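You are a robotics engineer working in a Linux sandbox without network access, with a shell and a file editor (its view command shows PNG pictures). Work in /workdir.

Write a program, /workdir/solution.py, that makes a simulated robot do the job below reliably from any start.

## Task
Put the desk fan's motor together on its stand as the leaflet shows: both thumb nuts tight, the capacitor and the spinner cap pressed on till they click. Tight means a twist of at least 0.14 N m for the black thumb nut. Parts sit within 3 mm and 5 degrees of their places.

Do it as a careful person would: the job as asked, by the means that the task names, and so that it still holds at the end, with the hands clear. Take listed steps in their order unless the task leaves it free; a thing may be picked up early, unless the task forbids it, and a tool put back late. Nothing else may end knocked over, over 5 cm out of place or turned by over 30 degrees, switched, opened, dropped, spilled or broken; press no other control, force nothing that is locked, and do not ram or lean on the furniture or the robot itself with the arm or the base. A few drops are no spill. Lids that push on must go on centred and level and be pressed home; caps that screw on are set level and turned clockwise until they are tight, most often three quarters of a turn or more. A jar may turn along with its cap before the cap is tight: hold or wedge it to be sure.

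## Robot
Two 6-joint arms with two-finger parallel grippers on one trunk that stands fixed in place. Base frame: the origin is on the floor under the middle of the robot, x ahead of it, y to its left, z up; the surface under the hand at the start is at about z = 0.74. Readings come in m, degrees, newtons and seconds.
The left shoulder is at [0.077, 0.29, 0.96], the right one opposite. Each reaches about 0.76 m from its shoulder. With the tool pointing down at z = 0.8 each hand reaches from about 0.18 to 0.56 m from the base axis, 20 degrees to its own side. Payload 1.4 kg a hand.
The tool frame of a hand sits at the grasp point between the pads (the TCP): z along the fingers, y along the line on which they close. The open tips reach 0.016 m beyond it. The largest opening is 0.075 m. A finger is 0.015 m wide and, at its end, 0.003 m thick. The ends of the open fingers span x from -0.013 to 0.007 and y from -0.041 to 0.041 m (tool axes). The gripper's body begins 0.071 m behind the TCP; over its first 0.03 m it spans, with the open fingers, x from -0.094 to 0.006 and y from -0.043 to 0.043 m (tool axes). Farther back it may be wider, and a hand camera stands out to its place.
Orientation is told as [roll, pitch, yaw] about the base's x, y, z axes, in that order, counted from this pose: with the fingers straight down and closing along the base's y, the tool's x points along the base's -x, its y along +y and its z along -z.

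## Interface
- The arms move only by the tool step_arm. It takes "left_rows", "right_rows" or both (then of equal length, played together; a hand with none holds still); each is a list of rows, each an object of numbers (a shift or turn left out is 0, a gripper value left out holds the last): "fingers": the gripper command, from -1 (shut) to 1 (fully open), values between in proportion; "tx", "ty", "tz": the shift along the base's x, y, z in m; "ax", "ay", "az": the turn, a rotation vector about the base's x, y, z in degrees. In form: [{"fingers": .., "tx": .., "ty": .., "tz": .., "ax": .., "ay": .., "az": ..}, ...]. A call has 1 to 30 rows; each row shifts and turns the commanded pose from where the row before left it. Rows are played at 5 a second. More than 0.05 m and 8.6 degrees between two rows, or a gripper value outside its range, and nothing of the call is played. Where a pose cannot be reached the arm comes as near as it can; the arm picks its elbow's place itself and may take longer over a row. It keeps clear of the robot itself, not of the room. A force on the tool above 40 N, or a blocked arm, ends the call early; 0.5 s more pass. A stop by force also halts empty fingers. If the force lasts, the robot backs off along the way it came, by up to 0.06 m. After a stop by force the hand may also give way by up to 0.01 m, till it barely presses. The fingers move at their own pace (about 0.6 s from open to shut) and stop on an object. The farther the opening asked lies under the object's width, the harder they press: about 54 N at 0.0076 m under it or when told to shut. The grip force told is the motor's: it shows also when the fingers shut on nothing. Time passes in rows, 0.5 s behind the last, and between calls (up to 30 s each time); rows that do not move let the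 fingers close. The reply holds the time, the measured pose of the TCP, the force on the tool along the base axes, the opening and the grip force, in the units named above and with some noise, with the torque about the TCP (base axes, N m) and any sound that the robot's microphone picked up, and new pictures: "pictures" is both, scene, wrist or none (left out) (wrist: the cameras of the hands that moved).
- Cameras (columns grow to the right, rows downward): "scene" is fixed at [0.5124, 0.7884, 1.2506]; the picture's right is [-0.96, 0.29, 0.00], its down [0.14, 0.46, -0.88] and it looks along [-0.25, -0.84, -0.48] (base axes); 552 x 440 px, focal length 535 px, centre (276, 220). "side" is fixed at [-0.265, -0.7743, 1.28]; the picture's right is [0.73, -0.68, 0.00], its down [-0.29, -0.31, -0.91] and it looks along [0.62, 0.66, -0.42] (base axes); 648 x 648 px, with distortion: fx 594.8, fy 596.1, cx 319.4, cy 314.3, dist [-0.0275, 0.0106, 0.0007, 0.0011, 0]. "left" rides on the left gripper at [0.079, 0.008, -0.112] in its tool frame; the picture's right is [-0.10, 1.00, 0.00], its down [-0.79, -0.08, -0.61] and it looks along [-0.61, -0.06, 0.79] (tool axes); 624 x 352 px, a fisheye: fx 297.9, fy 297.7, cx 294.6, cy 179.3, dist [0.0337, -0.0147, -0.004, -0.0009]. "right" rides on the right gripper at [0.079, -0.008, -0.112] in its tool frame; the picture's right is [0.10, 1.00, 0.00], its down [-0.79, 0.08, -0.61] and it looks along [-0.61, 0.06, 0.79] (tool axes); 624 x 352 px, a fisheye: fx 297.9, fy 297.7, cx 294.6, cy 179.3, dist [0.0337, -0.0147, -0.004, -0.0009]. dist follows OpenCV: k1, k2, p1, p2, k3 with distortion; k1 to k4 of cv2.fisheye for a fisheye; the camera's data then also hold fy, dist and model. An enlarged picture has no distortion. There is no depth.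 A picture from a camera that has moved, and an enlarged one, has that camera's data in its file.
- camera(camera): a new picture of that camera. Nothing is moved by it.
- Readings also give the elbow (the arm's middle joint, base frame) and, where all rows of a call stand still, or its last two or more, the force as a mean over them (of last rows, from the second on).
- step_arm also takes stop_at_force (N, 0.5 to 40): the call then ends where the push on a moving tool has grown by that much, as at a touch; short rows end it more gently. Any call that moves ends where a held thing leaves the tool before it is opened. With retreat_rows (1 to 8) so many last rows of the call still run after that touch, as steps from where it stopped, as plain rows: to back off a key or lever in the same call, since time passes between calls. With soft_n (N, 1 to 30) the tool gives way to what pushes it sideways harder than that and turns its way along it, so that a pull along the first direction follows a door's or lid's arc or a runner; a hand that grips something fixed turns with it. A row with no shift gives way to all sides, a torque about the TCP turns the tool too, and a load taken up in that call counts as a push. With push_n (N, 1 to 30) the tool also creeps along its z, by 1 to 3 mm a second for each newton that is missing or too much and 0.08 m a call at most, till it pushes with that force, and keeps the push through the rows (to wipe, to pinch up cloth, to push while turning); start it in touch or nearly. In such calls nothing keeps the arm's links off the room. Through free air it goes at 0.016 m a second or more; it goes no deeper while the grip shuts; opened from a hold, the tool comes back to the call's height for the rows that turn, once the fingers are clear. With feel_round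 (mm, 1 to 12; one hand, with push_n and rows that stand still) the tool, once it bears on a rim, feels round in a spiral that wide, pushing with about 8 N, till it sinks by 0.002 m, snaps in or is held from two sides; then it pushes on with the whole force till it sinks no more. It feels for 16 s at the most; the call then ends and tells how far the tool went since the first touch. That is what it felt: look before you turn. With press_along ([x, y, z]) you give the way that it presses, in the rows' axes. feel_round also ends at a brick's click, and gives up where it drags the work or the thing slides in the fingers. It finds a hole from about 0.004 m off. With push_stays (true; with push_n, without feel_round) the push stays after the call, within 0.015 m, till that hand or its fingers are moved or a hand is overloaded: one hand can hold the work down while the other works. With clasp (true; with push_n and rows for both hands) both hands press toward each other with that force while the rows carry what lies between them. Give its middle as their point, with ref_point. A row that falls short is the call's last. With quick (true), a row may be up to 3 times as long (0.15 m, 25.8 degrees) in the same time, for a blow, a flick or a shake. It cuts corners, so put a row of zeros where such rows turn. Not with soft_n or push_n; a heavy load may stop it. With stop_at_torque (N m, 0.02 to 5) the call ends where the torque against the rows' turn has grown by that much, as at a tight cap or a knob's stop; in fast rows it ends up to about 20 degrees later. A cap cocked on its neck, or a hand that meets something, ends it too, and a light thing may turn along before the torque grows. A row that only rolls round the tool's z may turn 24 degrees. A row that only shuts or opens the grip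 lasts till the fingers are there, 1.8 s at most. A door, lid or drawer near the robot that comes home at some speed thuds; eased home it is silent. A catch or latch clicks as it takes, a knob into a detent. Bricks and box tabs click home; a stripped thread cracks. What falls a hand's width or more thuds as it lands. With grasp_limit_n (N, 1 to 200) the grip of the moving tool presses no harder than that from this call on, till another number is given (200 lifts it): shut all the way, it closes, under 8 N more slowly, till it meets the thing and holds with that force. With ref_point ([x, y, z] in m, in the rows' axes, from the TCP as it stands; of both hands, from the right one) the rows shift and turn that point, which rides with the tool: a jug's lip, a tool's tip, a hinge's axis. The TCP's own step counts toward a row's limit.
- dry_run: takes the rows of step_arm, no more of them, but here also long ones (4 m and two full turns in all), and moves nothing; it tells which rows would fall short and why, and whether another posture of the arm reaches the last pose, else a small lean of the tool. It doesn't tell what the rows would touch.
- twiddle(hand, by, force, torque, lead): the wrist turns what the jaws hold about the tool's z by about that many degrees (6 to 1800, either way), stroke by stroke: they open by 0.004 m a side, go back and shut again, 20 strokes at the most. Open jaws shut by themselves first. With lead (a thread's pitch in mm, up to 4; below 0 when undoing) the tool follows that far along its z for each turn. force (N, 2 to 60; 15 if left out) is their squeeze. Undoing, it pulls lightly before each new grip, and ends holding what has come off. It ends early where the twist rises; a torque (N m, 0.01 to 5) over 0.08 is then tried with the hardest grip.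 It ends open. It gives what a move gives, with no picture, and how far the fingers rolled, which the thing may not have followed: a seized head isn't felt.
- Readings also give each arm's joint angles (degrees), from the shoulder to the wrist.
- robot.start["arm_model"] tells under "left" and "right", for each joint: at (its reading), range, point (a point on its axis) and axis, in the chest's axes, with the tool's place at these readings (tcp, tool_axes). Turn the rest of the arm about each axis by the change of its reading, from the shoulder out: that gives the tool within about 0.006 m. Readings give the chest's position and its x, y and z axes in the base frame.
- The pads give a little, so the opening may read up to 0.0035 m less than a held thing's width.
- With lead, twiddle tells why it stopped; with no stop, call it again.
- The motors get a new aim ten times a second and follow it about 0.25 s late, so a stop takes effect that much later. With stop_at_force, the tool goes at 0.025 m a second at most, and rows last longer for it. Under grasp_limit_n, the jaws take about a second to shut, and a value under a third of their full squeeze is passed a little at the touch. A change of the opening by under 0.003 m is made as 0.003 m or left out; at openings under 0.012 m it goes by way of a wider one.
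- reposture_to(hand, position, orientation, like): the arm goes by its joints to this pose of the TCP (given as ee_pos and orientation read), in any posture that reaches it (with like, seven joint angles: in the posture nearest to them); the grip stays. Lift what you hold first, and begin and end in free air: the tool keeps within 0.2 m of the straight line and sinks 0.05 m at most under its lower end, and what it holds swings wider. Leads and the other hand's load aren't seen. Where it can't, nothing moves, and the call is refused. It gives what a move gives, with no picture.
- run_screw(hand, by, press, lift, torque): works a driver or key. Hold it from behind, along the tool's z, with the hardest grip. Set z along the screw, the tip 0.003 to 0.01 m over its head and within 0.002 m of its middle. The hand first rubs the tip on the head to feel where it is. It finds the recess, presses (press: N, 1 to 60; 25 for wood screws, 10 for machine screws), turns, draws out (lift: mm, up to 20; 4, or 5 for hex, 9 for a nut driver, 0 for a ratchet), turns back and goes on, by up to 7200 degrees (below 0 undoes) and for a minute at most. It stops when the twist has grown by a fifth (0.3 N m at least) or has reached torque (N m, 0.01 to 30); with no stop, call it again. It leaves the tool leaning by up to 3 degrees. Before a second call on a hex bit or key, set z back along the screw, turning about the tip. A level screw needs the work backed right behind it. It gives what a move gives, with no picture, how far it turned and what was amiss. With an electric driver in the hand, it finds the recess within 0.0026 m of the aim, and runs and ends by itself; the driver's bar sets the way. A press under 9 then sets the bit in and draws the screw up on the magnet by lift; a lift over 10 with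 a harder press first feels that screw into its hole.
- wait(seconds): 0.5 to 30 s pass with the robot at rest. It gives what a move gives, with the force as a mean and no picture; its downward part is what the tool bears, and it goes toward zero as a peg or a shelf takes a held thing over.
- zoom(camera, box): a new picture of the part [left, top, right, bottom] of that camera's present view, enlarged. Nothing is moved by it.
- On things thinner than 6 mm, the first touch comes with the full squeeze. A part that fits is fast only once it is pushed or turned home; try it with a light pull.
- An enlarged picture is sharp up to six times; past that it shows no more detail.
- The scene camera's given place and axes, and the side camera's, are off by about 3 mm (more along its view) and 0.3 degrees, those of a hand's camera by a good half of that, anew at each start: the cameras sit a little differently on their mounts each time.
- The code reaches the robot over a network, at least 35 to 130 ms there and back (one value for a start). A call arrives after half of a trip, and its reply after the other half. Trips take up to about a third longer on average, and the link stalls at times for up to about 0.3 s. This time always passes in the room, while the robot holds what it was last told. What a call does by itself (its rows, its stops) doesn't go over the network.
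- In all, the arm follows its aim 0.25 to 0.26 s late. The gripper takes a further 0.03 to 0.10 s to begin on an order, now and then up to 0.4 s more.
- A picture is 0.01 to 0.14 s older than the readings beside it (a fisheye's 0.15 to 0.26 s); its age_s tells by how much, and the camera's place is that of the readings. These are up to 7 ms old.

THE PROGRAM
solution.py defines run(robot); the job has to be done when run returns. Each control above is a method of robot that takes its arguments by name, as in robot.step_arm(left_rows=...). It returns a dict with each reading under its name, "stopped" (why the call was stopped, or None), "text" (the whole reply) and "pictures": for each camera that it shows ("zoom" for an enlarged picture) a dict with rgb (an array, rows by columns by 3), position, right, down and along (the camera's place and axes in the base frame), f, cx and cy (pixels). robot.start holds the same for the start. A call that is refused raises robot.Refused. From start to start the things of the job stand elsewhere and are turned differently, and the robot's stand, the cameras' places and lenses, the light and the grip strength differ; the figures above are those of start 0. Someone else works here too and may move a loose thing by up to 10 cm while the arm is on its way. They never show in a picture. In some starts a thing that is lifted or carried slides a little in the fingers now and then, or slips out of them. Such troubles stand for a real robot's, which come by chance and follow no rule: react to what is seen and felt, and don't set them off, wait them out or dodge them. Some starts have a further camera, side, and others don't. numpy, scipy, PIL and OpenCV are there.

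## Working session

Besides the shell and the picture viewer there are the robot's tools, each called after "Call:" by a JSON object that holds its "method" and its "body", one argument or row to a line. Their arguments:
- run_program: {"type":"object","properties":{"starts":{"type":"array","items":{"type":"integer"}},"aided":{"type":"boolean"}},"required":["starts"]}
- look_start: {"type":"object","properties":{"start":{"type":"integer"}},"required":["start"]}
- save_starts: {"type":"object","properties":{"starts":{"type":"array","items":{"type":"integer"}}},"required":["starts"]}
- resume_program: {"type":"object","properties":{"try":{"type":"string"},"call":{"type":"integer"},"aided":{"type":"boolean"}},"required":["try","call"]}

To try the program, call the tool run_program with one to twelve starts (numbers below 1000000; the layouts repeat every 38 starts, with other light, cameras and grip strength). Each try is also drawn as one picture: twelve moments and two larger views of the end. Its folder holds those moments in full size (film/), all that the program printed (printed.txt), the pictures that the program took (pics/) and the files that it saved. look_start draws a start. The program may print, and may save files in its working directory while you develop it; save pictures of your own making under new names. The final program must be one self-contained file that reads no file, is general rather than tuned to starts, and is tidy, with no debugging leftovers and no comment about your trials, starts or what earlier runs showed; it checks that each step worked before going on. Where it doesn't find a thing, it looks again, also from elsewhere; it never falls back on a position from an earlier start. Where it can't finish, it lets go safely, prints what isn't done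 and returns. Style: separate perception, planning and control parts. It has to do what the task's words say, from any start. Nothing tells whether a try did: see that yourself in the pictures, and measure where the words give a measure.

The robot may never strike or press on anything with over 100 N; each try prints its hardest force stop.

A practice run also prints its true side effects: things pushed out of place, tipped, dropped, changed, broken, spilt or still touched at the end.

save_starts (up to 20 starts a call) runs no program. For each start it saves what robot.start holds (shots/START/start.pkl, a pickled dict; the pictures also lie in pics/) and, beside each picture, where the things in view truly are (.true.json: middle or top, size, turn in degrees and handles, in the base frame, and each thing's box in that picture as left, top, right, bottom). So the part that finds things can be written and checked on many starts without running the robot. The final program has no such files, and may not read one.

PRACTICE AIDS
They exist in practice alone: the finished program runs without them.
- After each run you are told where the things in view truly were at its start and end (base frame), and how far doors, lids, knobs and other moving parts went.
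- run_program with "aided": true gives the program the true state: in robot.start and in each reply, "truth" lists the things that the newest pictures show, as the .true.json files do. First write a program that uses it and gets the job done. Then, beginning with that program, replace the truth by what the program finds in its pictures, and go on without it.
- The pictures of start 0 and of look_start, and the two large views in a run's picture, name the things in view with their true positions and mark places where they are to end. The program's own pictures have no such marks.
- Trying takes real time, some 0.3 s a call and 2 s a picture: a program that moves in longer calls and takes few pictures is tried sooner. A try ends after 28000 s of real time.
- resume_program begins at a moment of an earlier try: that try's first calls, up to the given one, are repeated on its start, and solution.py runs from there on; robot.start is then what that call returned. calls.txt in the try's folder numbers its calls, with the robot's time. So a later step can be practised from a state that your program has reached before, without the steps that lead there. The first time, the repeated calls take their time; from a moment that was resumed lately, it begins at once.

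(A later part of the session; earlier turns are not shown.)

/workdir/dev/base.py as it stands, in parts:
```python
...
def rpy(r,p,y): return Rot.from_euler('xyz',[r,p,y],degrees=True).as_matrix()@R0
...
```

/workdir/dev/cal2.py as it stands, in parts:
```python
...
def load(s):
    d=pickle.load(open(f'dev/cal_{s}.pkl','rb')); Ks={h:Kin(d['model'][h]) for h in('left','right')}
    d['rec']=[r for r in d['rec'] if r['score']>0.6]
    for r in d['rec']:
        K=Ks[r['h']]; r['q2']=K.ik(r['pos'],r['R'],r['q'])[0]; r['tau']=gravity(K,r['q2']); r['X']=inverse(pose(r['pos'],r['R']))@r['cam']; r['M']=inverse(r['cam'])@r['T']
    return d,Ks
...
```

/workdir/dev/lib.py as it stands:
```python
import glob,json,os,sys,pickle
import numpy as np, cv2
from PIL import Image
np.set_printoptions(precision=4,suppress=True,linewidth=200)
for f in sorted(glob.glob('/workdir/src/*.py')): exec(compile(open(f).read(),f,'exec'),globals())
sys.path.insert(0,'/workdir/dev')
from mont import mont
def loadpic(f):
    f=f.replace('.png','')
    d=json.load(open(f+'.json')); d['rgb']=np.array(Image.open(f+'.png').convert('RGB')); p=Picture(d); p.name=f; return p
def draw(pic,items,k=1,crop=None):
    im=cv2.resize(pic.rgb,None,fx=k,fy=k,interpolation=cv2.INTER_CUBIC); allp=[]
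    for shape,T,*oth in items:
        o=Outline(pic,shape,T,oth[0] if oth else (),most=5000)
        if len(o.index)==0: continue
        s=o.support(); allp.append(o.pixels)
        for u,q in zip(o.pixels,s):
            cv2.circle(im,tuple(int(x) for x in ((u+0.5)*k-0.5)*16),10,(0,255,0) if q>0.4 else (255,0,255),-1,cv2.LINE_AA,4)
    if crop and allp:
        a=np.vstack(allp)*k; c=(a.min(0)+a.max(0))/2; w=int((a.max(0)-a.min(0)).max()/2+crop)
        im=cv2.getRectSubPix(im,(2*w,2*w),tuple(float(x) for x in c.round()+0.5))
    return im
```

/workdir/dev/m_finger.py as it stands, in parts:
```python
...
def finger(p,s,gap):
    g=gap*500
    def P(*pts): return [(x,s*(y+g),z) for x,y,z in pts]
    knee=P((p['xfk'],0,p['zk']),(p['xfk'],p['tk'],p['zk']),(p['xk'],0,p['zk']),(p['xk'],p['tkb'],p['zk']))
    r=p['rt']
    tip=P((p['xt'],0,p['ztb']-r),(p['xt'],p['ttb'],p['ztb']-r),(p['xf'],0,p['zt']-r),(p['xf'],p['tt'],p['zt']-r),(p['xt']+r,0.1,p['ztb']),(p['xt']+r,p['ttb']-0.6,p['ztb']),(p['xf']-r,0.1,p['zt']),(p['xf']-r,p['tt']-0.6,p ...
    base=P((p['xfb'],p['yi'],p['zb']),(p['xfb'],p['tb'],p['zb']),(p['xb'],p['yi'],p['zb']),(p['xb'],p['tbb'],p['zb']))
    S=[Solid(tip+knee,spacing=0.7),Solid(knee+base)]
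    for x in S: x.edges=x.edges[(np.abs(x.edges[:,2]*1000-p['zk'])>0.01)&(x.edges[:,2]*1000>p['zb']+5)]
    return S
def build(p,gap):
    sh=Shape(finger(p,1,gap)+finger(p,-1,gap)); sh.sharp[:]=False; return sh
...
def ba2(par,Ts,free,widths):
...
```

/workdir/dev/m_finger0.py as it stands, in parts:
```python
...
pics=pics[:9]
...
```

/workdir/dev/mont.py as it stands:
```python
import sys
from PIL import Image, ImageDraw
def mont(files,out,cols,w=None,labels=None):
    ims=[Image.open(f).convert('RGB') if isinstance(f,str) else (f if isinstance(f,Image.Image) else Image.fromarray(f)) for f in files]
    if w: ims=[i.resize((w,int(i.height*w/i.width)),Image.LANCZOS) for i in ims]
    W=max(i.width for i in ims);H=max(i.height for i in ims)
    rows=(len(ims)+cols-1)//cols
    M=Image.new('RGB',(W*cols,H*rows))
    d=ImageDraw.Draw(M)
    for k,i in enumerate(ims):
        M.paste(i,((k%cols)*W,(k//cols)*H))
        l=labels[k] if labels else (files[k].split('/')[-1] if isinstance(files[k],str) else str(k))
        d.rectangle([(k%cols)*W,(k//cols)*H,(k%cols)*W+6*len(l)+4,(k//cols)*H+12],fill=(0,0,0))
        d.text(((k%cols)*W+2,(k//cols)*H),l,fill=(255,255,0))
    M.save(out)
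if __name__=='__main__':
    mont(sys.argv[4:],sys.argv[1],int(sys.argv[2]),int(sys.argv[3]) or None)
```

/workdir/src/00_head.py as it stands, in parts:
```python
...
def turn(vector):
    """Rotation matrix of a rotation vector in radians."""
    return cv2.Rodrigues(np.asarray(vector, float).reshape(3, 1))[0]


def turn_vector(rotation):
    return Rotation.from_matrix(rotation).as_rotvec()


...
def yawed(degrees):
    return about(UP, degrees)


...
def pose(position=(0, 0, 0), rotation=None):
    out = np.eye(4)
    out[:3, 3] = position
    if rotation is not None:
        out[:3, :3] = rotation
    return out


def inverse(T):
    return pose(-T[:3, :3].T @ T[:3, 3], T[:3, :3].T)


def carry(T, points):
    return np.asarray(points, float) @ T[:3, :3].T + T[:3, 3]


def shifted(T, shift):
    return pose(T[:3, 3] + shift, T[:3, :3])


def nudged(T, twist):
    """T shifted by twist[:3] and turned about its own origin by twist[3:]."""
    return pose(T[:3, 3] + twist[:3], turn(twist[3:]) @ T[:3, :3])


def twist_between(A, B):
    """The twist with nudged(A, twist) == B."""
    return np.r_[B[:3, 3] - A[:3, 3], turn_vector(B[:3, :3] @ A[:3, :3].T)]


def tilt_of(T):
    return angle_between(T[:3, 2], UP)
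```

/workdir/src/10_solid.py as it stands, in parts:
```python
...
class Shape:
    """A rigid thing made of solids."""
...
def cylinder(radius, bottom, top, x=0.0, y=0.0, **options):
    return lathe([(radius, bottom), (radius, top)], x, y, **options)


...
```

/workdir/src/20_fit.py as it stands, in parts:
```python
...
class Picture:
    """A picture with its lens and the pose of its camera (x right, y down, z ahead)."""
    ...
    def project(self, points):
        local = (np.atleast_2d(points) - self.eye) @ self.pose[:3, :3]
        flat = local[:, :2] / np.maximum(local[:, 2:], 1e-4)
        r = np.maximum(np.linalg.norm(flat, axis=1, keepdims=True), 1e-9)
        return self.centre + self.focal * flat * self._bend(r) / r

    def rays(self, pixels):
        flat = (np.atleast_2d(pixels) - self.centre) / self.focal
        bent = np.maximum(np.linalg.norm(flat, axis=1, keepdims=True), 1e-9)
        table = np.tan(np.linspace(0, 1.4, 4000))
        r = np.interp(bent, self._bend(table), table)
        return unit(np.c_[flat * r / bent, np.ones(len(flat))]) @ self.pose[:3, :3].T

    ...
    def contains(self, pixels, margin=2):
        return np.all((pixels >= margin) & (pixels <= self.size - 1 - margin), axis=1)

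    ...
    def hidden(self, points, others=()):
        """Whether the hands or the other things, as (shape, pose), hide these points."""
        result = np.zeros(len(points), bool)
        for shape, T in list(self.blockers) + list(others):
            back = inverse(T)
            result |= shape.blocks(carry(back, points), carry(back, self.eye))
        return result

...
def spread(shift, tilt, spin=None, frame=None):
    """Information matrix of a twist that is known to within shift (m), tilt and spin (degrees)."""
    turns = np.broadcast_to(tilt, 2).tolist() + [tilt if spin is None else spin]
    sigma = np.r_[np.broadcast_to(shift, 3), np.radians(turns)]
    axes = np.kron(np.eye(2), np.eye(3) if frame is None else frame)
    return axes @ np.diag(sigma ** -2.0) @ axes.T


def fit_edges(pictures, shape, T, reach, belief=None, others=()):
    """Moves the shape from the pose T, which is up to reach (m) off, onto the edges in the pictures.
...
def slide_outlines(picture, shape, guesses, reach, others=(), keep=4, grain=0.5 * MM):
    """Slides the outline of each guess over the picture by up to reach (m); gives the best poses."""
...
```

View /workdir/v/m1.png

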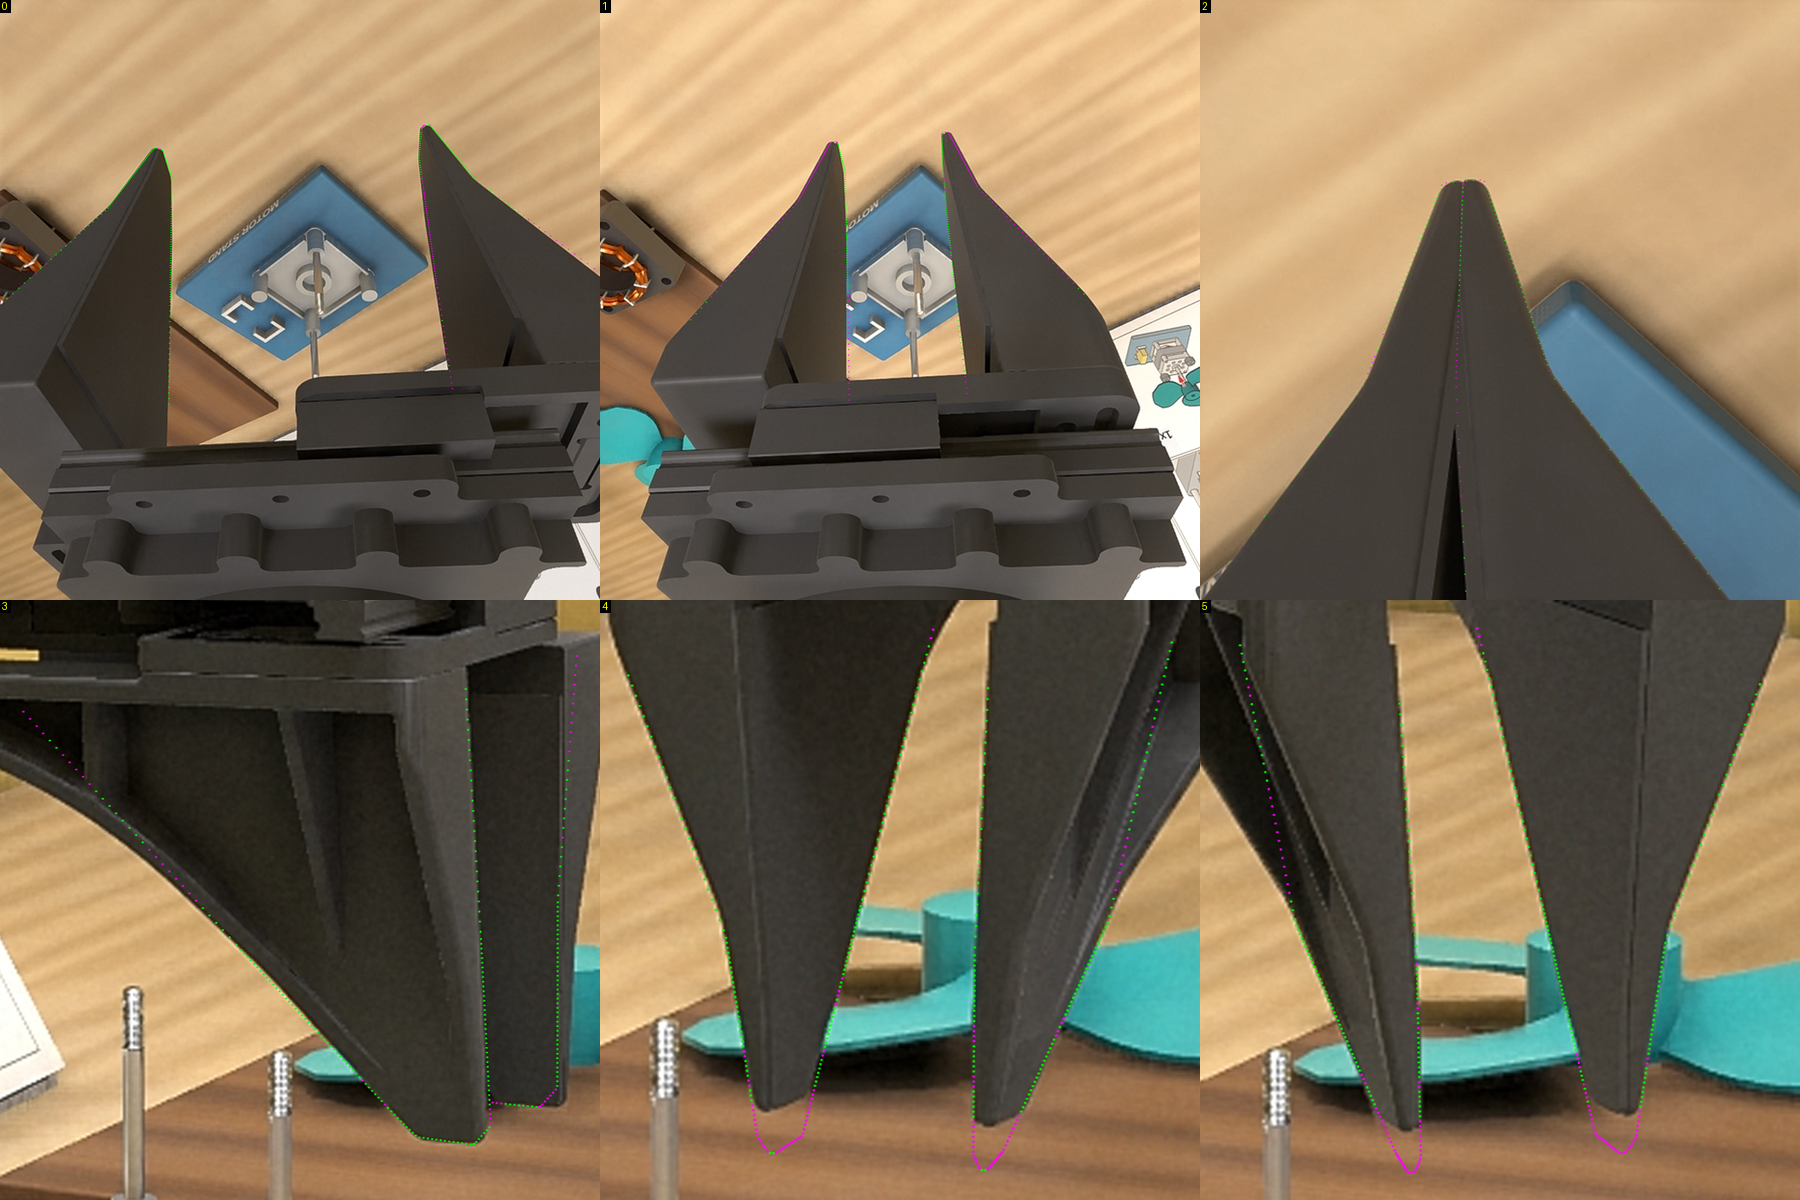

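```bash
cd /workdir && cat > dev/m_finger2.py <<'E'
from m_finger import *
par=pickle.load(open('dev/finger.pkl','rb')); par.update(rt=1.0,ttb=1.8,tt=2.0,xt=-6,ztb=16,zk=-12,xk=-28)
Ts=[pose([0.0019,-0.003,-0.002])]
tips={6:[(1,(-6+6.5)/2)],7:0,8:0}
for p,g in zip(pics[6:9],[[0.0108,0.0336,-0.0042],[-0.0272,0.0142,0.0166],[-0.0073,-0.0001,0.0092]]):
    sh=build(par,p.gap); tip=Shape([sh.solids[0],sh.solids[2]]); tip.sharp[:]=False
    gs=[pose(p.eye*(1-s),turn(np.radians([a,b,c]))) for a in(-3,0,3) for b in(-3,0,3) for c in (-4,0,4) for s in (0.98,1,1.02)]
    fs=[fit_edges([p],sh,shifted(g,[0,0,dz]),0.0015,(g,spread(0.008,2))) for g in slide_outlines(p,sh,gs,0.03,grain=0.001,keep=5) for dz in(0,-0.003,-0.006)]
    f=max(fs,key=lambda f:f.score+0.5*fit_edges([p],tip,f.pose,0.0003,(f.pose,spread(1e-5,0.01))).score); print(f.score,f.pose[:3,3]); Ts.append(f.pose)
par,Ts=ba2(par,Ts,[k for k in par if k not in('xf','zt','zb','rt','ztb')],(4,3,3,2,2,1.2,1,0.8))
pickle.dump(par,open('dev/finger2.pkl','wb'))
out=[draw(p,[(build(par,p.gap),Ts[0],[body])],2) for p in (pics[0],pics[2],pics[5])]+[draw(p,[(build(par,p.gap),T)],3,30) for p,T in zip(pics[6:],Ts[1:])]
mont(out,'v/m1.png',3,500)
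for p in pics[:6]:
    f=fit_edges([p],build(par,p.gap),Ts[0],0.001,(Ts[0],spread(0.003,0.01)),[body]); print(p.gap,f.score,f.pose[:3,3]*1000,np.sqrt(np.diag(np.linalg.inv(f.information[:3,:3])))*1000)
E
python3 dev/m_finger2.py
```

```text
0.738835167600092 [ 0.0061  0.0202 -0.0018]
0.6859050230522935 [0.0016 0.0031 0.0066]
0.6938391021962768 [0.0118 0.0081 0.0024]
xt=-6.62(0.33) tt=1.67(0.05) zk=-12.95(0.28) xk=-28.46(0.27) tk=6.47(0.07) tkb=6.94(0.23) xb=-66.02(0.65) tb=24.12(0.15) xfb=7.83(0.19) yi=2.14(0.06) xfk=7.04(0.15) tbb=4.30(0.42) ttb=0.20(0.06) [ 0.0019 -0.003  -0.0035] [0.0004 0.0004 0.0136]
0.075 0.8425526328467676 [ 1.4224 -3.3393 -2.6958] [0.0597 0.0299 0.1558]
0.0531 0.819747907409081 [ 1.8361 -3.0299 -3.342 ] [0.0868 0.0299 0.2116]
0.03 0.7578808716902322 [ 3.5056 -2.8521 -5.7985] [0.1655 0.0359 0.3536]
0.0111 0.6902928842637647 [  7.0831  -2.2473 -11.1175] [0.4722 0.072  0.8627]
0.0 0.8528007000584024 [ 1.6006 -2.964  -3.4499] [1.2544 0.1808 2.0059]
0.0 0.7179607496002693 [ 1.8913 -2.9465 -3.6491] [0.2111 0.0304 0.3432]
```

View /workdir/v/m1.png

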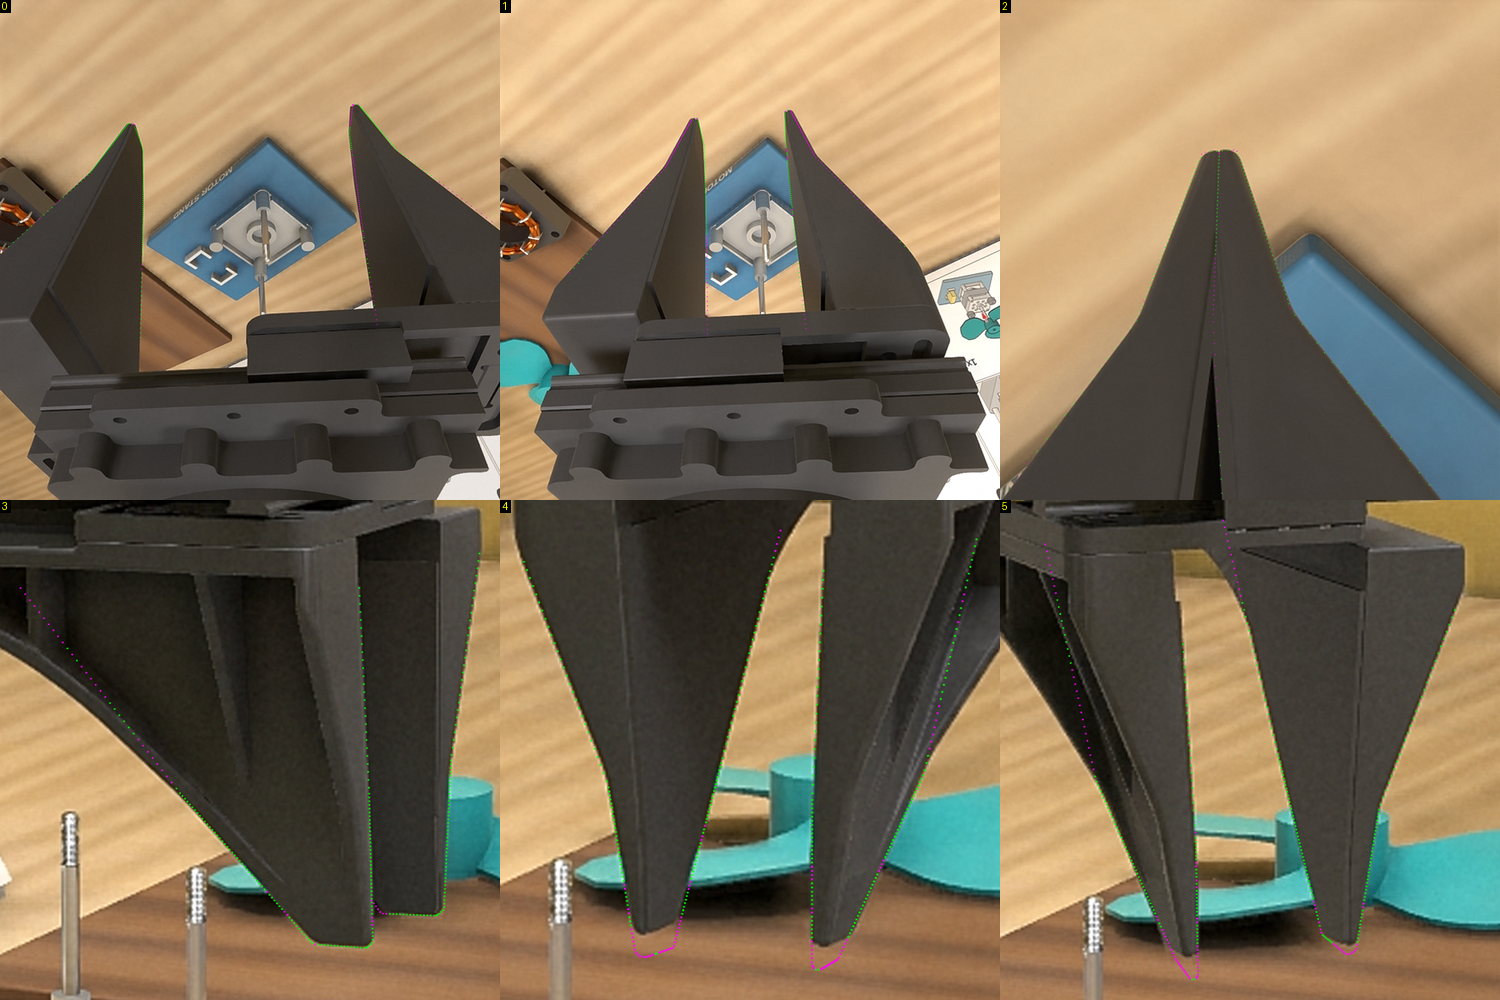

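```bash
cd /workdir && sed -i 's/    g=gap\*500/    g=gap*500+(p.get("dg",0)\/2 if gap>0 else 0)/' dev/m_finger.py && cat > dev/m_finger2.py <<'E'
from m_finger import *
par=pickle.load(open('dev/finger2.pkl','rb')); par.update(dg=0.9,zk=-11,ttb=1.5,xk=-27.5,xt=-6)
Ts=[pose([0.0006,-0.0031,-0.002])]
for p,g in zip(pics[6:9],[[0.0108,0.0336,-0.0042],[-0.0272,0.0142,0.0166],[-0.0073,-0.0001,0.0092]]):
    sh=build(par,p.gap); tip=Shape([sh.solids[0],sh.solids[2]]); tip.sharp[:]=False; tip.lengths=tip.lengths*(tip.points[:,2]>0.0145)
    gs=[pose(p.eye*(1-s),turn(np.radians([a,b,c]))) for a in(-3,0,3) for b in(-3,0,3) for c in (-4,0,4) for s in (0.98,1,1.02)]
    sh.lengths=sh.lengths*np.where(sh.points[:,2]>0.0145,6,1)
    fs=[fit_edges([p],sh,shifted(g,[0,0,dz]),0.0015,(g,spread(0.008,2))) for g in slide_outlines(p,sh,gs,0.03,grain=0.001,keep=5) for dz in(0,-0.003,-0.006)]
    f=max(fs,key=lambda f:f.score); print(f.score,f.pose[:3,3]); Ts.append(f.pose)
import m_finger
b0=m_finger.build
def b1(p,gap):
    sh=b0(p,gap); sh.lengths=sh.lengths*np.where(sh.points[:,2]>0.0145,6,1); return sh
m_finger.build=b1
par,Ts=ba2(par,Ts,[k for k in par if k not in('xf','zt','zb','rt','ztb')],(4,3,3,2,2,1.2,1,0.8))
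pickle.dump(par,open('dev/finger3.pkl','wb'))
out=[draw(p,[(build(par,p.gap),Ts[0],[body])],2) for p in (pics[0],pics[2],pics[5])]+[draw(p,[(build(par,p.gap),T)],3,30) for p,T in zip(pics[6:],Ts[1:])]
mont(out,'v/m1.png',3,400)
for p in pics[:6]:
    f=fit_edges([p],build(par,p.gap),Ts[0],0.001,(Ts[0],spread(0.003,0.01)),[body]); print(p.gap,f.score,f.pose[:3,3]*1000,np.sqrt(np.diag(np.linalg.inv(f.information[:3,:3])))*1000)
from base import rpy
R={'left':[],'right':[]}
for s in range(38):
    d=pickle.load(open(f'shots/{s}/start.pkl','rb'))
    for h in R:
        p=Picture(d['pictures'][h]); p.pose=inverse(pose(d[h+'_ee_pos'],rpy(*d[h+'_orientation'])))@p.pose; sh=build(par,d[h+'_finger_gap'])
        g=slide_outlines(p,sh,[np.eye(4)],0.008,[body])[0]; g=pose(g[:3,3])
        f=fit_edges([p],sh,g,0.002,(np.eye(4),spread(0.003,0.2)),[body]); R[h].append(np.r_[f.score,f.pose[:3,3]*1000,p.eye*1000,(p.eye-f.pose[:3,3])*1000,np.degrees(turn_vector(p.pose[:3,:3]))])
for h in R: print(h,np.median(R[h],0),'\n',np.std(R[h],0),np.min(R[h],0)[0])
E
python3 dev/m_finger2.py
```

```text
0.8045363884666125 [ 0.0049  0.0174 -0.0011]
0.6795994728723076 [ 0.0281 -0.0076 -0.0041]
0.6487533382660853 [ 0.026   0.0144 -0.0052]
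xt=-4.34(0.17) tt=1.65(0.04) zk=-13.18(0.23) xk=-31.00(0.25) tk=6.69(0.07) tkb=3.12(0.22) xb=-65.45(0.59) tb=24.75(0.13) xfb=6.65(0.17) yi=2.12(0.06) xfk=6.74(0.11) tbb=3.74(0.34) ttb=-0.52(0.05) dg=1.89(0.06) [ 0.0001 -0.0033 -0.0006] [-0.0081 -0.      0.0199]
0.075 0.85565283186137 [ 0.1971 -3.541  -0.5983] [0.0613 0.0305 0.163 ]
0.0531 0.8636902988399293 [-0.0118 -3.3345 -0.1374] [0.0888 0.0306 0.2195]
0.03 0.8386463726208387 [ 0.0885 -3.3861 -0.1804] [0.1724 0.037  0.3705]
0.0111 0.8026981680415668 [-1.1454 -3.5277  1.9541] [0.4805 0.0733 0.8821]
0.0 0.8666473536612445 [-0.0998 -3.2818 -0.4655] [1.3118 0.19   2.1011]
0.0 0.7125174506267482 [ 0.5713 -3.182  -1.3477] [0.2219 0.032  0.3605]
left [   0.8732   -0.1595   -0.1942   -1.1207   79.0061    7.7951 -112.8181   79.1885    7.8408 -111.812   -28.4518  -31.3635   91.7879] 
 [0.0321 1.5491 1.2269 2.0471 0.6897 0.6476 0.1933 1.391  1.1396 1.9988 0.0635 0.0678 0.0556] 0.7687027432873599
right [   0.8519   -0.212    -0.1438   -0.3949   78.7401   -7.8503 -111.9825   78.7791   -7.5488 -111.6476  -30.5687  -27.7118   81.1047] 
 [0.0354 1.356  1.1581 1.9191 0.8326 0.7976 0.1625 1.5844 0.9627 1.9133 0.0577 0.0607 0.057 ] 0.7384156610805945
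```

View /workdir/v/m1.png

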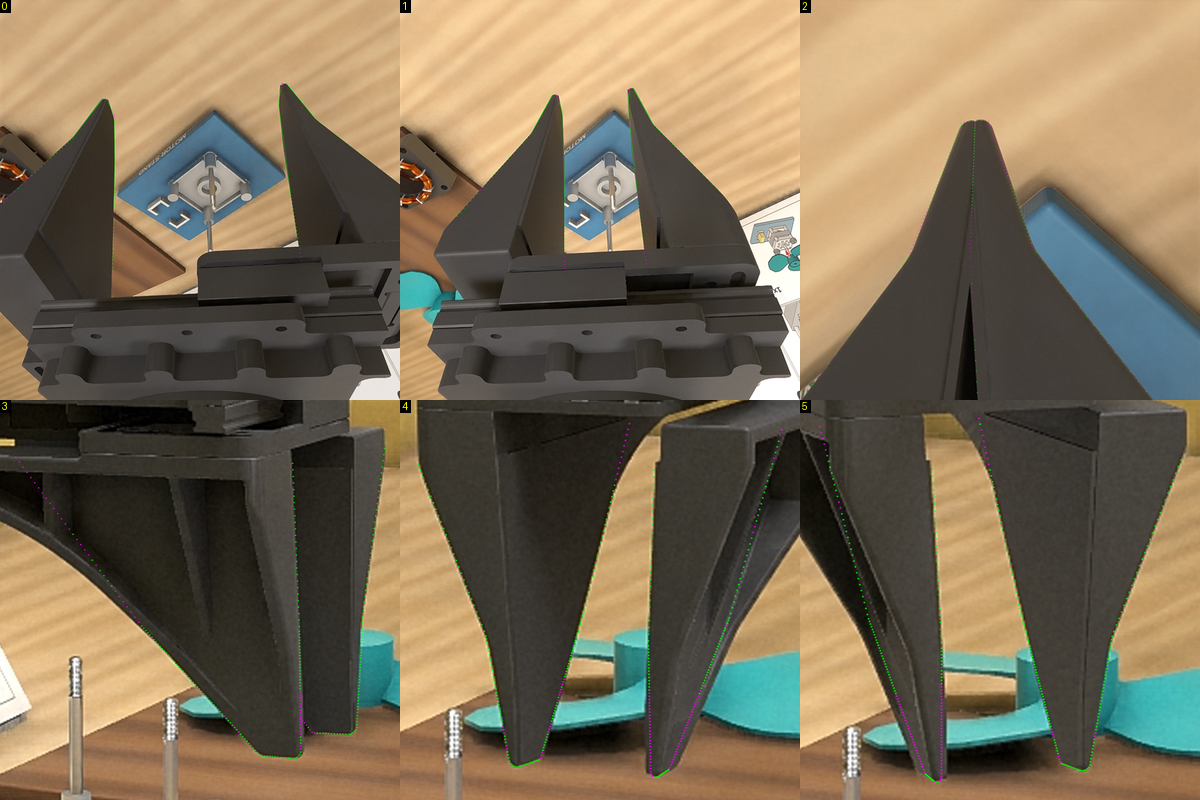

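```bash
cd /workdir && P=runs/005_start0/pics; Q=runs/006_start4/pics; ls $P | grep png | tr '\n' ' '; python3 dev/mont.py v/m1.png 4 470 $P/122_zoom.png $P/125_zoom.png $P/129_zoom.png $P/132_zoom.png $P/06[0-9]_zoom.png $Q/130_zoom.png $Q/133_zoom.png $Q/122_zoom.png $Q/124_zoom.png $Q/128_zoom.png
```

```text
000_left.png 000_right.png 000_scene.png 000_side.png 004_left.png 005_zoom.png 007_left.png 008_zoom.png 010_left.png 011_zoom.png 014_left.png 015_zoom.png 017_left.png 018_zoom.png 021_left.png 022_zoom.png 025_left.png 026_zoom.png 029_left.png 030_zoom.png 032_left.png 033_zoom.png 037_left.png 038_zoom.png 040_left.png 041_zoom.png 044_left.png 045_zoom.png 049_left.png 050_zoom.png 052_left.png 053_zoom.png 056_left.png 057_zoom.png 060_left.png 061_zoom.png 064_left.png 065_zoom.png 067_left.png 068_zoom.png 072_left.png 073_zoom.png 075_left.png 076_zoom.png 079_left.png 080_zoom.png 083_left.png 084_zoom.png 087_left.png 088_zoom.png 090_left.png 091_zoom.png 096_right.png 097_zoom.png 100_right.png 101_zoom.png 104_right.png 105_zoom.png 107_right.png 108_zoom.png 111_right.png 112_zoom.png 114_right.png 115_zoom.png 117_right.png 118_zoom.png 121_right.png 122_zoom.png 124_right.png 125_zoom.png 128_right.png 129_zoom.png 131_right.png 132_zoom.png 
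```

View /workdir/v/m1.png

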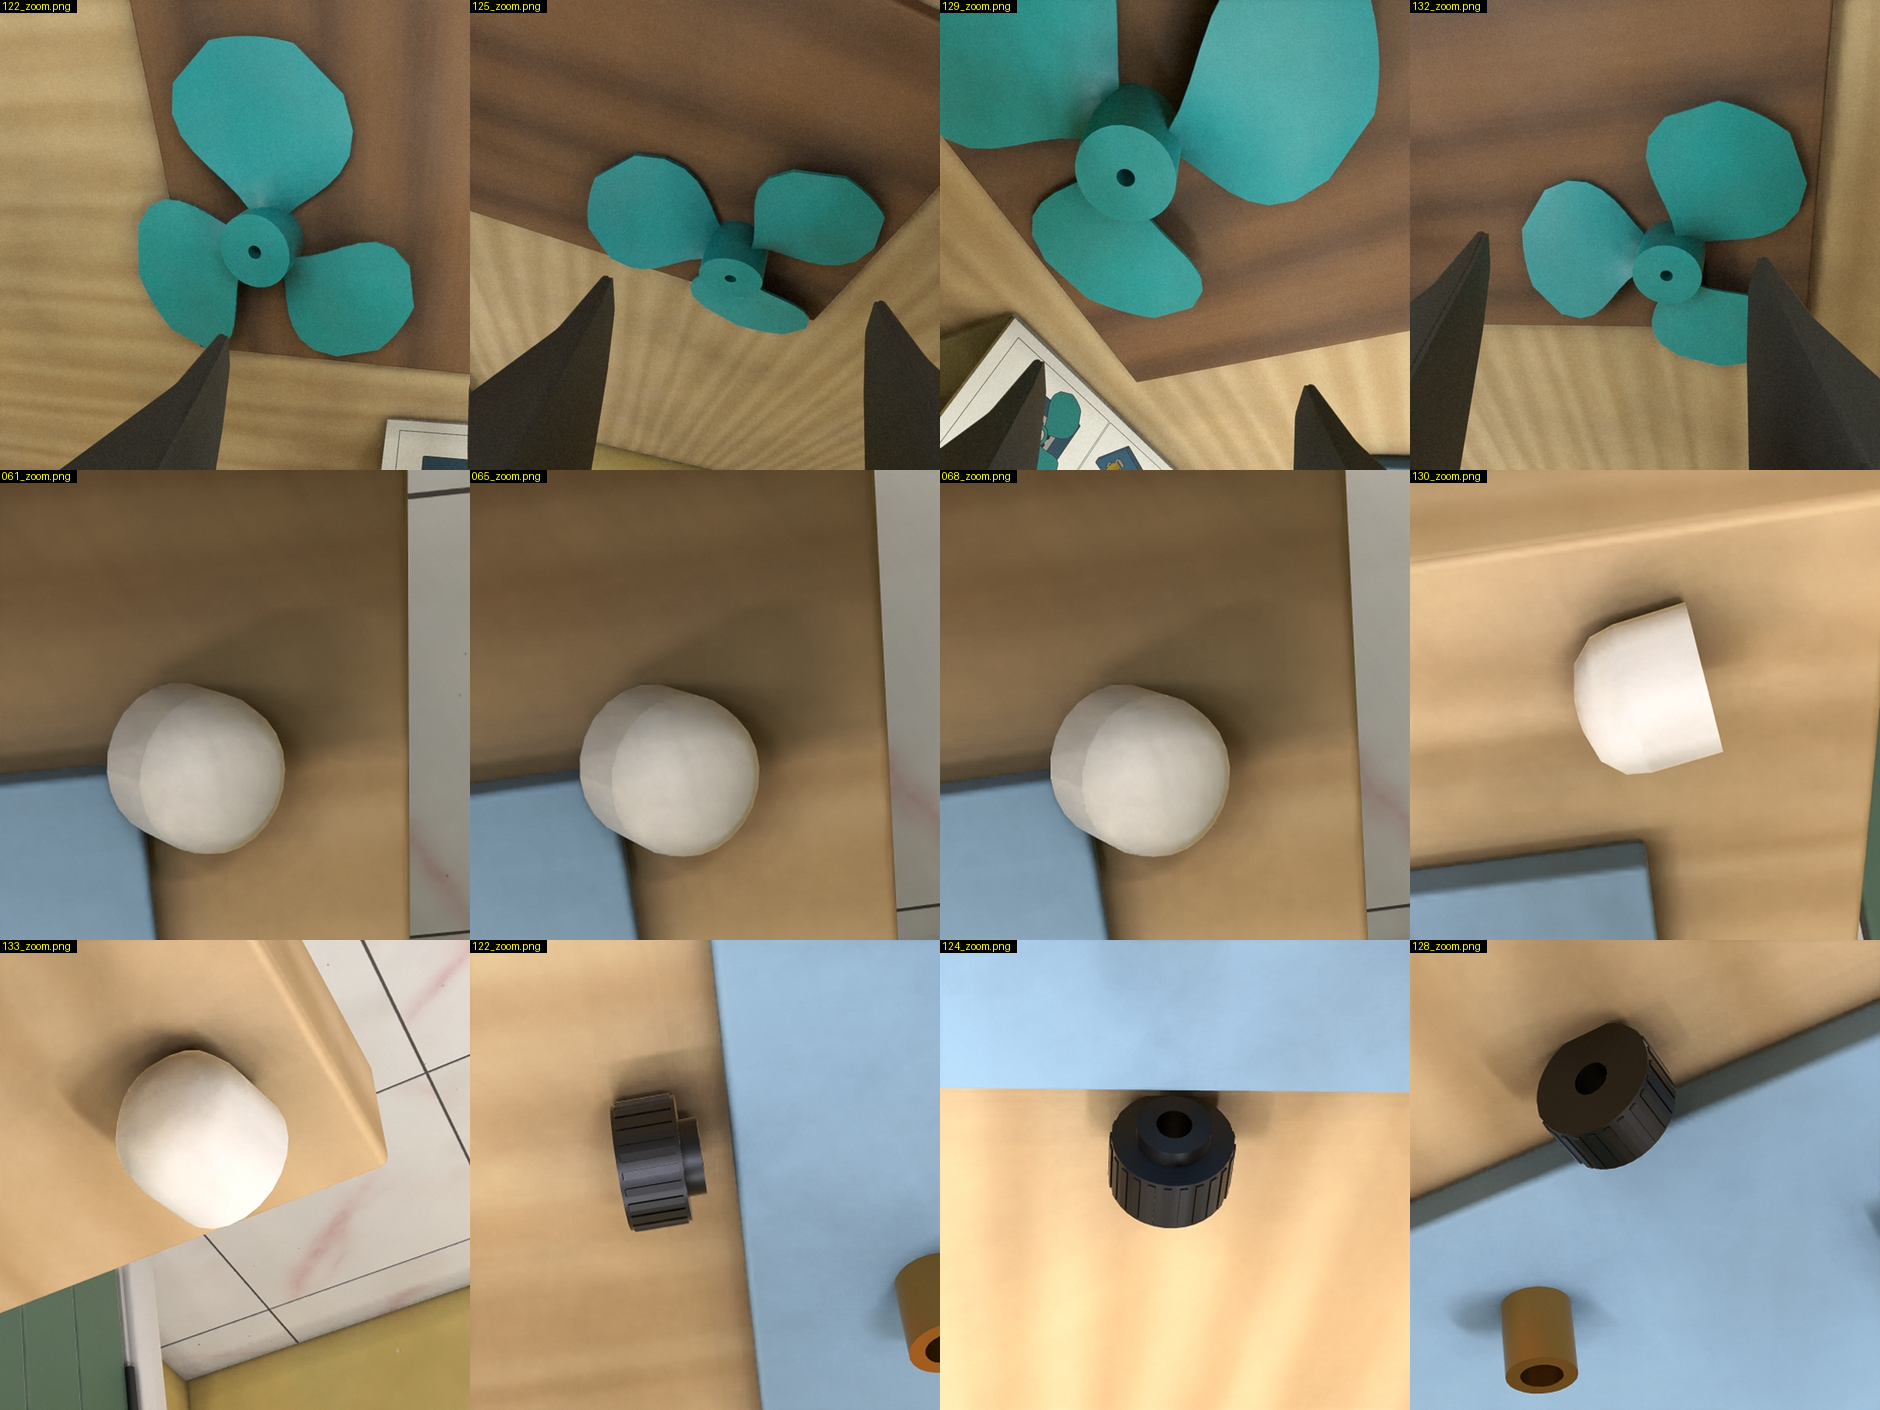

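```bash
cd /workdir && cat > dev/m_blade.py <<'E'
from lib import *
from scipy.optimize import least_squares
from scipy import ndimage
P='runs/005_start0/pics/'
pics=[loadpic(P+i+'_zoom') for i in ['122','125','129','132']]
par,Ts=pickle.load(open('dev/hub.pkl','rb')); print(par,[tilt_of(T) for T in Ts],[T[:3,3] for T in Ts])
def mask(p):
    a=cv2.GaussianBlur(p.rgb.astype(np.float32),(0,0),0.8); return (a[...,1]-a[...,0])/(a.sum(2)+20)>0.075
cs=[]
for p in pics:
    c=max(cv2.findContours(mask(p).astype(np.uint8),cv2.RETR_EXTERNAL,cv2.CHAIN_APPROX_NONE)[0],key=len); cs.append(c)
for p,c,T in zip(pics,cs,Ts):
    v=cv2.approxPolyDP(c,1.3,True)[:,0].astype(float)
    w=carry(inverse(T),p.eye)[None]; r=p.rays(v)@T[:3,:3]; X=(w+r*(0.012-w[:,2:])/r[:,2:])*1000
    print(np.c_[np.hypot(X[:,0],X[:,1]),np.degrees(np.arctan2(X[:,1],X[:,0]))].round(0).astype(int).tolist())
E
python3 dev/m_blade.py
```

```text
{'R': np.float64(18.090836893850145), 'r': np.float64(3.25954986662207), 'h': 26} [2.69028417442418, 3.5260608170872674, 2.554606202805931, 2.717646495730235] [array([ 0.438 , -0.3821,  0.7455]), array([ 0.4392, -0.3801,  0.7432]), array([ 0.4388, -0.3929,  0.7525]), array([ 0.4425, -0.3885,  0.7474])]
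[[85, -173], [78, -157], [69, -150], [61, -147], [53, -147], [25, -159], [19, -161], [18, -150], [21, -121], [23, -119], [37, -120], [47, -118], [55, -115], [62, -108], [70, -98], [80, -78], [82, -70], [84, -60], [85, -53], [79, -38], [66, -35], [64, -33], [64, -30], [63, -29], [53, -29], [29, -41], [28, -40], [26, -28], [24, -11], [23, 3], [20, 22], [23, 22], [39, 12], [47, 11], [55, 13], [65, 18], [74, 28], [84, 45], [85, 56], [86, 67], [77, 82], [68, 89], [60, 91], [49, 90], [25, 76], [19, 71], [19, 76], [20, 80], [21, 90], [22, 103], [23, 120], [23, 130], [25, 132], [44, 126], [54, 127], [62, 129], [71, 135], [78, 143], [86, 162], [86, 166], [85, 173], [85, -179]]
[[85, 172], [86, -174], [80, -156], [73, -150], [64, -146], [56, -146], [31, -153], [21, -156], [22, -147], [29, -130], [38, -124], [46, -119], [54, -112], [62, -99], [74, -79], [80, -66], [84, -56], [80, -42], [71, -35], [61, -32], [57, -32], [30, -43], [21, -26], [21, 41], [24, 42], [37, 24], [50, 19], [58, 19], [67, 23], [78, 31], [87, 44], [88, 47], [88, 53], [88, 59], [87, 65], [75, 81], [67, 87], [58, 89], [49, 89], [33, 83], [32, 84], [32, 99], [30, 115], [31, 117], [53, 117], [59, 118], [67, 121], [75, 127], [81, 135], [82, 140], [86, 156], [86, 162]]
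[[70, -59], [71, -23], [70, -22], [63, -20], [59, -19], [52, -20], [26, -30], [19, -35], [19, -29], [22, -10], [25, 6], [35, 7], [46, 10], [54, 13], [60, 19], [68, 29], [79, 49], [83, 63], [85, 71], [85, 75], [80, 89], [71, 95], [61, 97], [53, 97], [28, 85], [27, 86], [25, 100], [23, 112], [21, 121], [18, 138], [18, 159], [25, 151], [38, 142], [48, 140], [56, 142], [65, 147], [74, 156], [84, 172], [85, 178], [85, -175], [86, -170], [86, -167], [54, -142], [48, -143], [32, -150], [25, -156], [23, -157], [24, -142], [24, -133], [24, -123], [24, -105], [45, -109]]
[[86, 57], [76, 73], [67, 80], [58, 83], [52, 82], [40, 80], [27, 72], [24, 72], [23, 86], [22, 107], [22, 110], [40, 109], [52, 111], [61, 114], [69, 121], [74, 128], [76, 131], [83, 150], [84, 156], [84, 166], [86, 177], [80, -167], [73, -161], [63, -157], [55, -157], [26, -168], [28, -147], [29, -124], [42, -124], [48, -122], [53, -119], [61, -114], [67, -105], [79, -86], [81, -83], [83, -74], [48, -44], [46, -42], [28, -53], [22, -55], [22, 16], [23, 17], [44, 3], [52, 2], [60, 4], [69, 9], [78, 17], [86, 32], [87, 35], [87, 40], [87, 47], [86, 52]]
```

```bash
cd /workdir && cat >> dev/m_blade.py <<'E'
V=np.array([(17,14,6),(25,20,6),(36,28,6),(49,34,7),(60,35,8),(68,33,9),(77,26,10),(86,11,12),(84,-11,14),(74,-28,16),(65,-38,17),(55,-43,18),(47,-45,18),(39,-44,18),(25,-38,19),(17,-32,19)],float)
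V=np.c_[V[:,0]*np.cos(np.radians(V[:,1])),V[:,0]*np.sin(np.radians(V[:,1])),V[:,2]]
Ts=[T@pose((0,0,0),yawed(a)) for T,a in zip(Ts,(56,54,66,48))]
sd=[]
for p in pics:
    m=mask(p); sd.append(ndimage.gaussian_filter(np.where(m,0.5-ndimage.distance_transform_edt(m),ndimage.distance_transform_edt(~m)-0.5),0.7))
def rim(V,n=6): 
    L=np.vstack([a+(b-a)*t for a,b in zip(V[:-1],V[1:]) for t in (np.arange(n)+0.5)/n]); return np.vstack([L@yawed(a).T for a in(0,120,240)])*0.001
hubR=par['R']
def hub(R): return Shape([cylinder(R,0,26,bore=3.25,count=48)])
sh=hub(17)
fs=[fit_edges([p],sh,T,0.004) for p,T in zip(pics,Ts)]; Ts=[f.pose for f in fs]; print([f.score for f in fs],[T[:3,3] for T in Ts])
V0=V.copy()
for sc in (8,4,2,1,1):
    vis=[]
    for p,T in zip(pics,Ts):
        X=carry(T,rim(V)); u=p.project(X); fing=cv2.dilate((p.rgb.max(2)<70).astype(np.uint8)*(np.ptp(p.rgb,axis=2)<12),np.ones((7,7)))
        ok=p.contains(u)&~p.hidden(X,[(hub(19),T)]); ui=np.clip(u,0,623).astype(int); vis.append(ok&(fing[ui[:,1],ui[:,0]]==0))
    def res(x):
        W=x[24:].reshape(-1,3); r=[]
        for i,(p,T,f) in enumerate(zip(pics,Ts,fs)):
            T2=nudged(T,x[6*i:6*i+6]*0.001); u=p.project(carry(T2,rim(W)[vis[i]])); d=ndimage.map_coordinates(sd[i],u.T[::-1],order=1,mode='nearest')+0.5
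            r.append(d/np.sqrt(1+(d/sc)**2)); r.append(np.linalg.cholesky(f.information+np.eye(6)).T@twist_between(f.pose,T2)*0.7)
        return np.r_[np.concatenate(r),(W-V0).ravel()*0.05,np.diff(W[:,2],2)*0.3]
    s=least_squares(res,np.r_[np.zeros(24),V.ravel()],x_scale=1.0,max_nfev=25); V=s.x[24:].reshape(-1,3); Ts=[nudged(T,s.x[6*i:6*i+6]*0.001) for i,T in enumerate(Ts)]; print(s.cost)
print(V.round(1).tolist(),np.hypot(V[:,0],V[:,1]).round(1),[tilt_of(T) for T in Ts],[T[:3,3] for T in Ts])
pickle.dump((V,Ts),open('dev/blade.pkl','wb'))
out=[]
for p,T in zip(pics,Ts):
    im=draw(p,[(sh,T)],2)
    for u in p.project(carry(T,rim(V))): cv2.circle(im,tuple(int(x) for x in u*2+0.5),2,(255,0,0),-1)
    out.append(im)
mont(out,'v/m1.png',2,750)
E
python3 dev/m_blade.py | tail -n +6
```

```text
[0.7081186115832826, 0.5313121673424496, 0.6840170312174091, 0.6856663015088228] [array([ 0.4338, -0.3773,  0.7581]), array([ 0.4382, -0.3706,  0.7509]), array([ 0.4345, -0.3969,  0.7613]), array([ 0.4449, -0.3812,  0.7598])]
149.6093896223171
55.73634703001748
54.88979150167626
37.93264887760394
39.13784896191259
[[28.5, 15.4, 15.0], [29.8, 16.5, 15.1], [30.4, 17.4, 15.0], [40.3, 27.9, 15.2], [46.8, 32.5, 15.3], [54.9, 34.4, 15.6], [66.0, 31.4, 15.4], [82.0, 11.1, 11.1], [79.8, -18.3, 6.7], [61.8, -39.1, 3.5], [50.4, -42.8, 3.4], [48.1, -43.3, 3.5], [38.4, -41.9, 3.4], [31.0, -37.3, 3.3], [24.6, -30.2, 3.3], [12.4, -10.0, 3.4]] [32.4 34.1 35.  49.  57.  64.8 73.1 82.7 81.9 73.1 66.1 64.7 56.9 48.5 39.  15.9] [3.092776230463895, 3.164367564614942, 2.9672273765822297, 2.941688058811339] [array([ 0.434 , -0.3772,  0.7575]), array([ 0.438 , -0.3687,  0.7518]), array([ 0.4344, -0.3972,  0.7612]), array([ 0.4451, -0.381 ,  0.7595])]
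```

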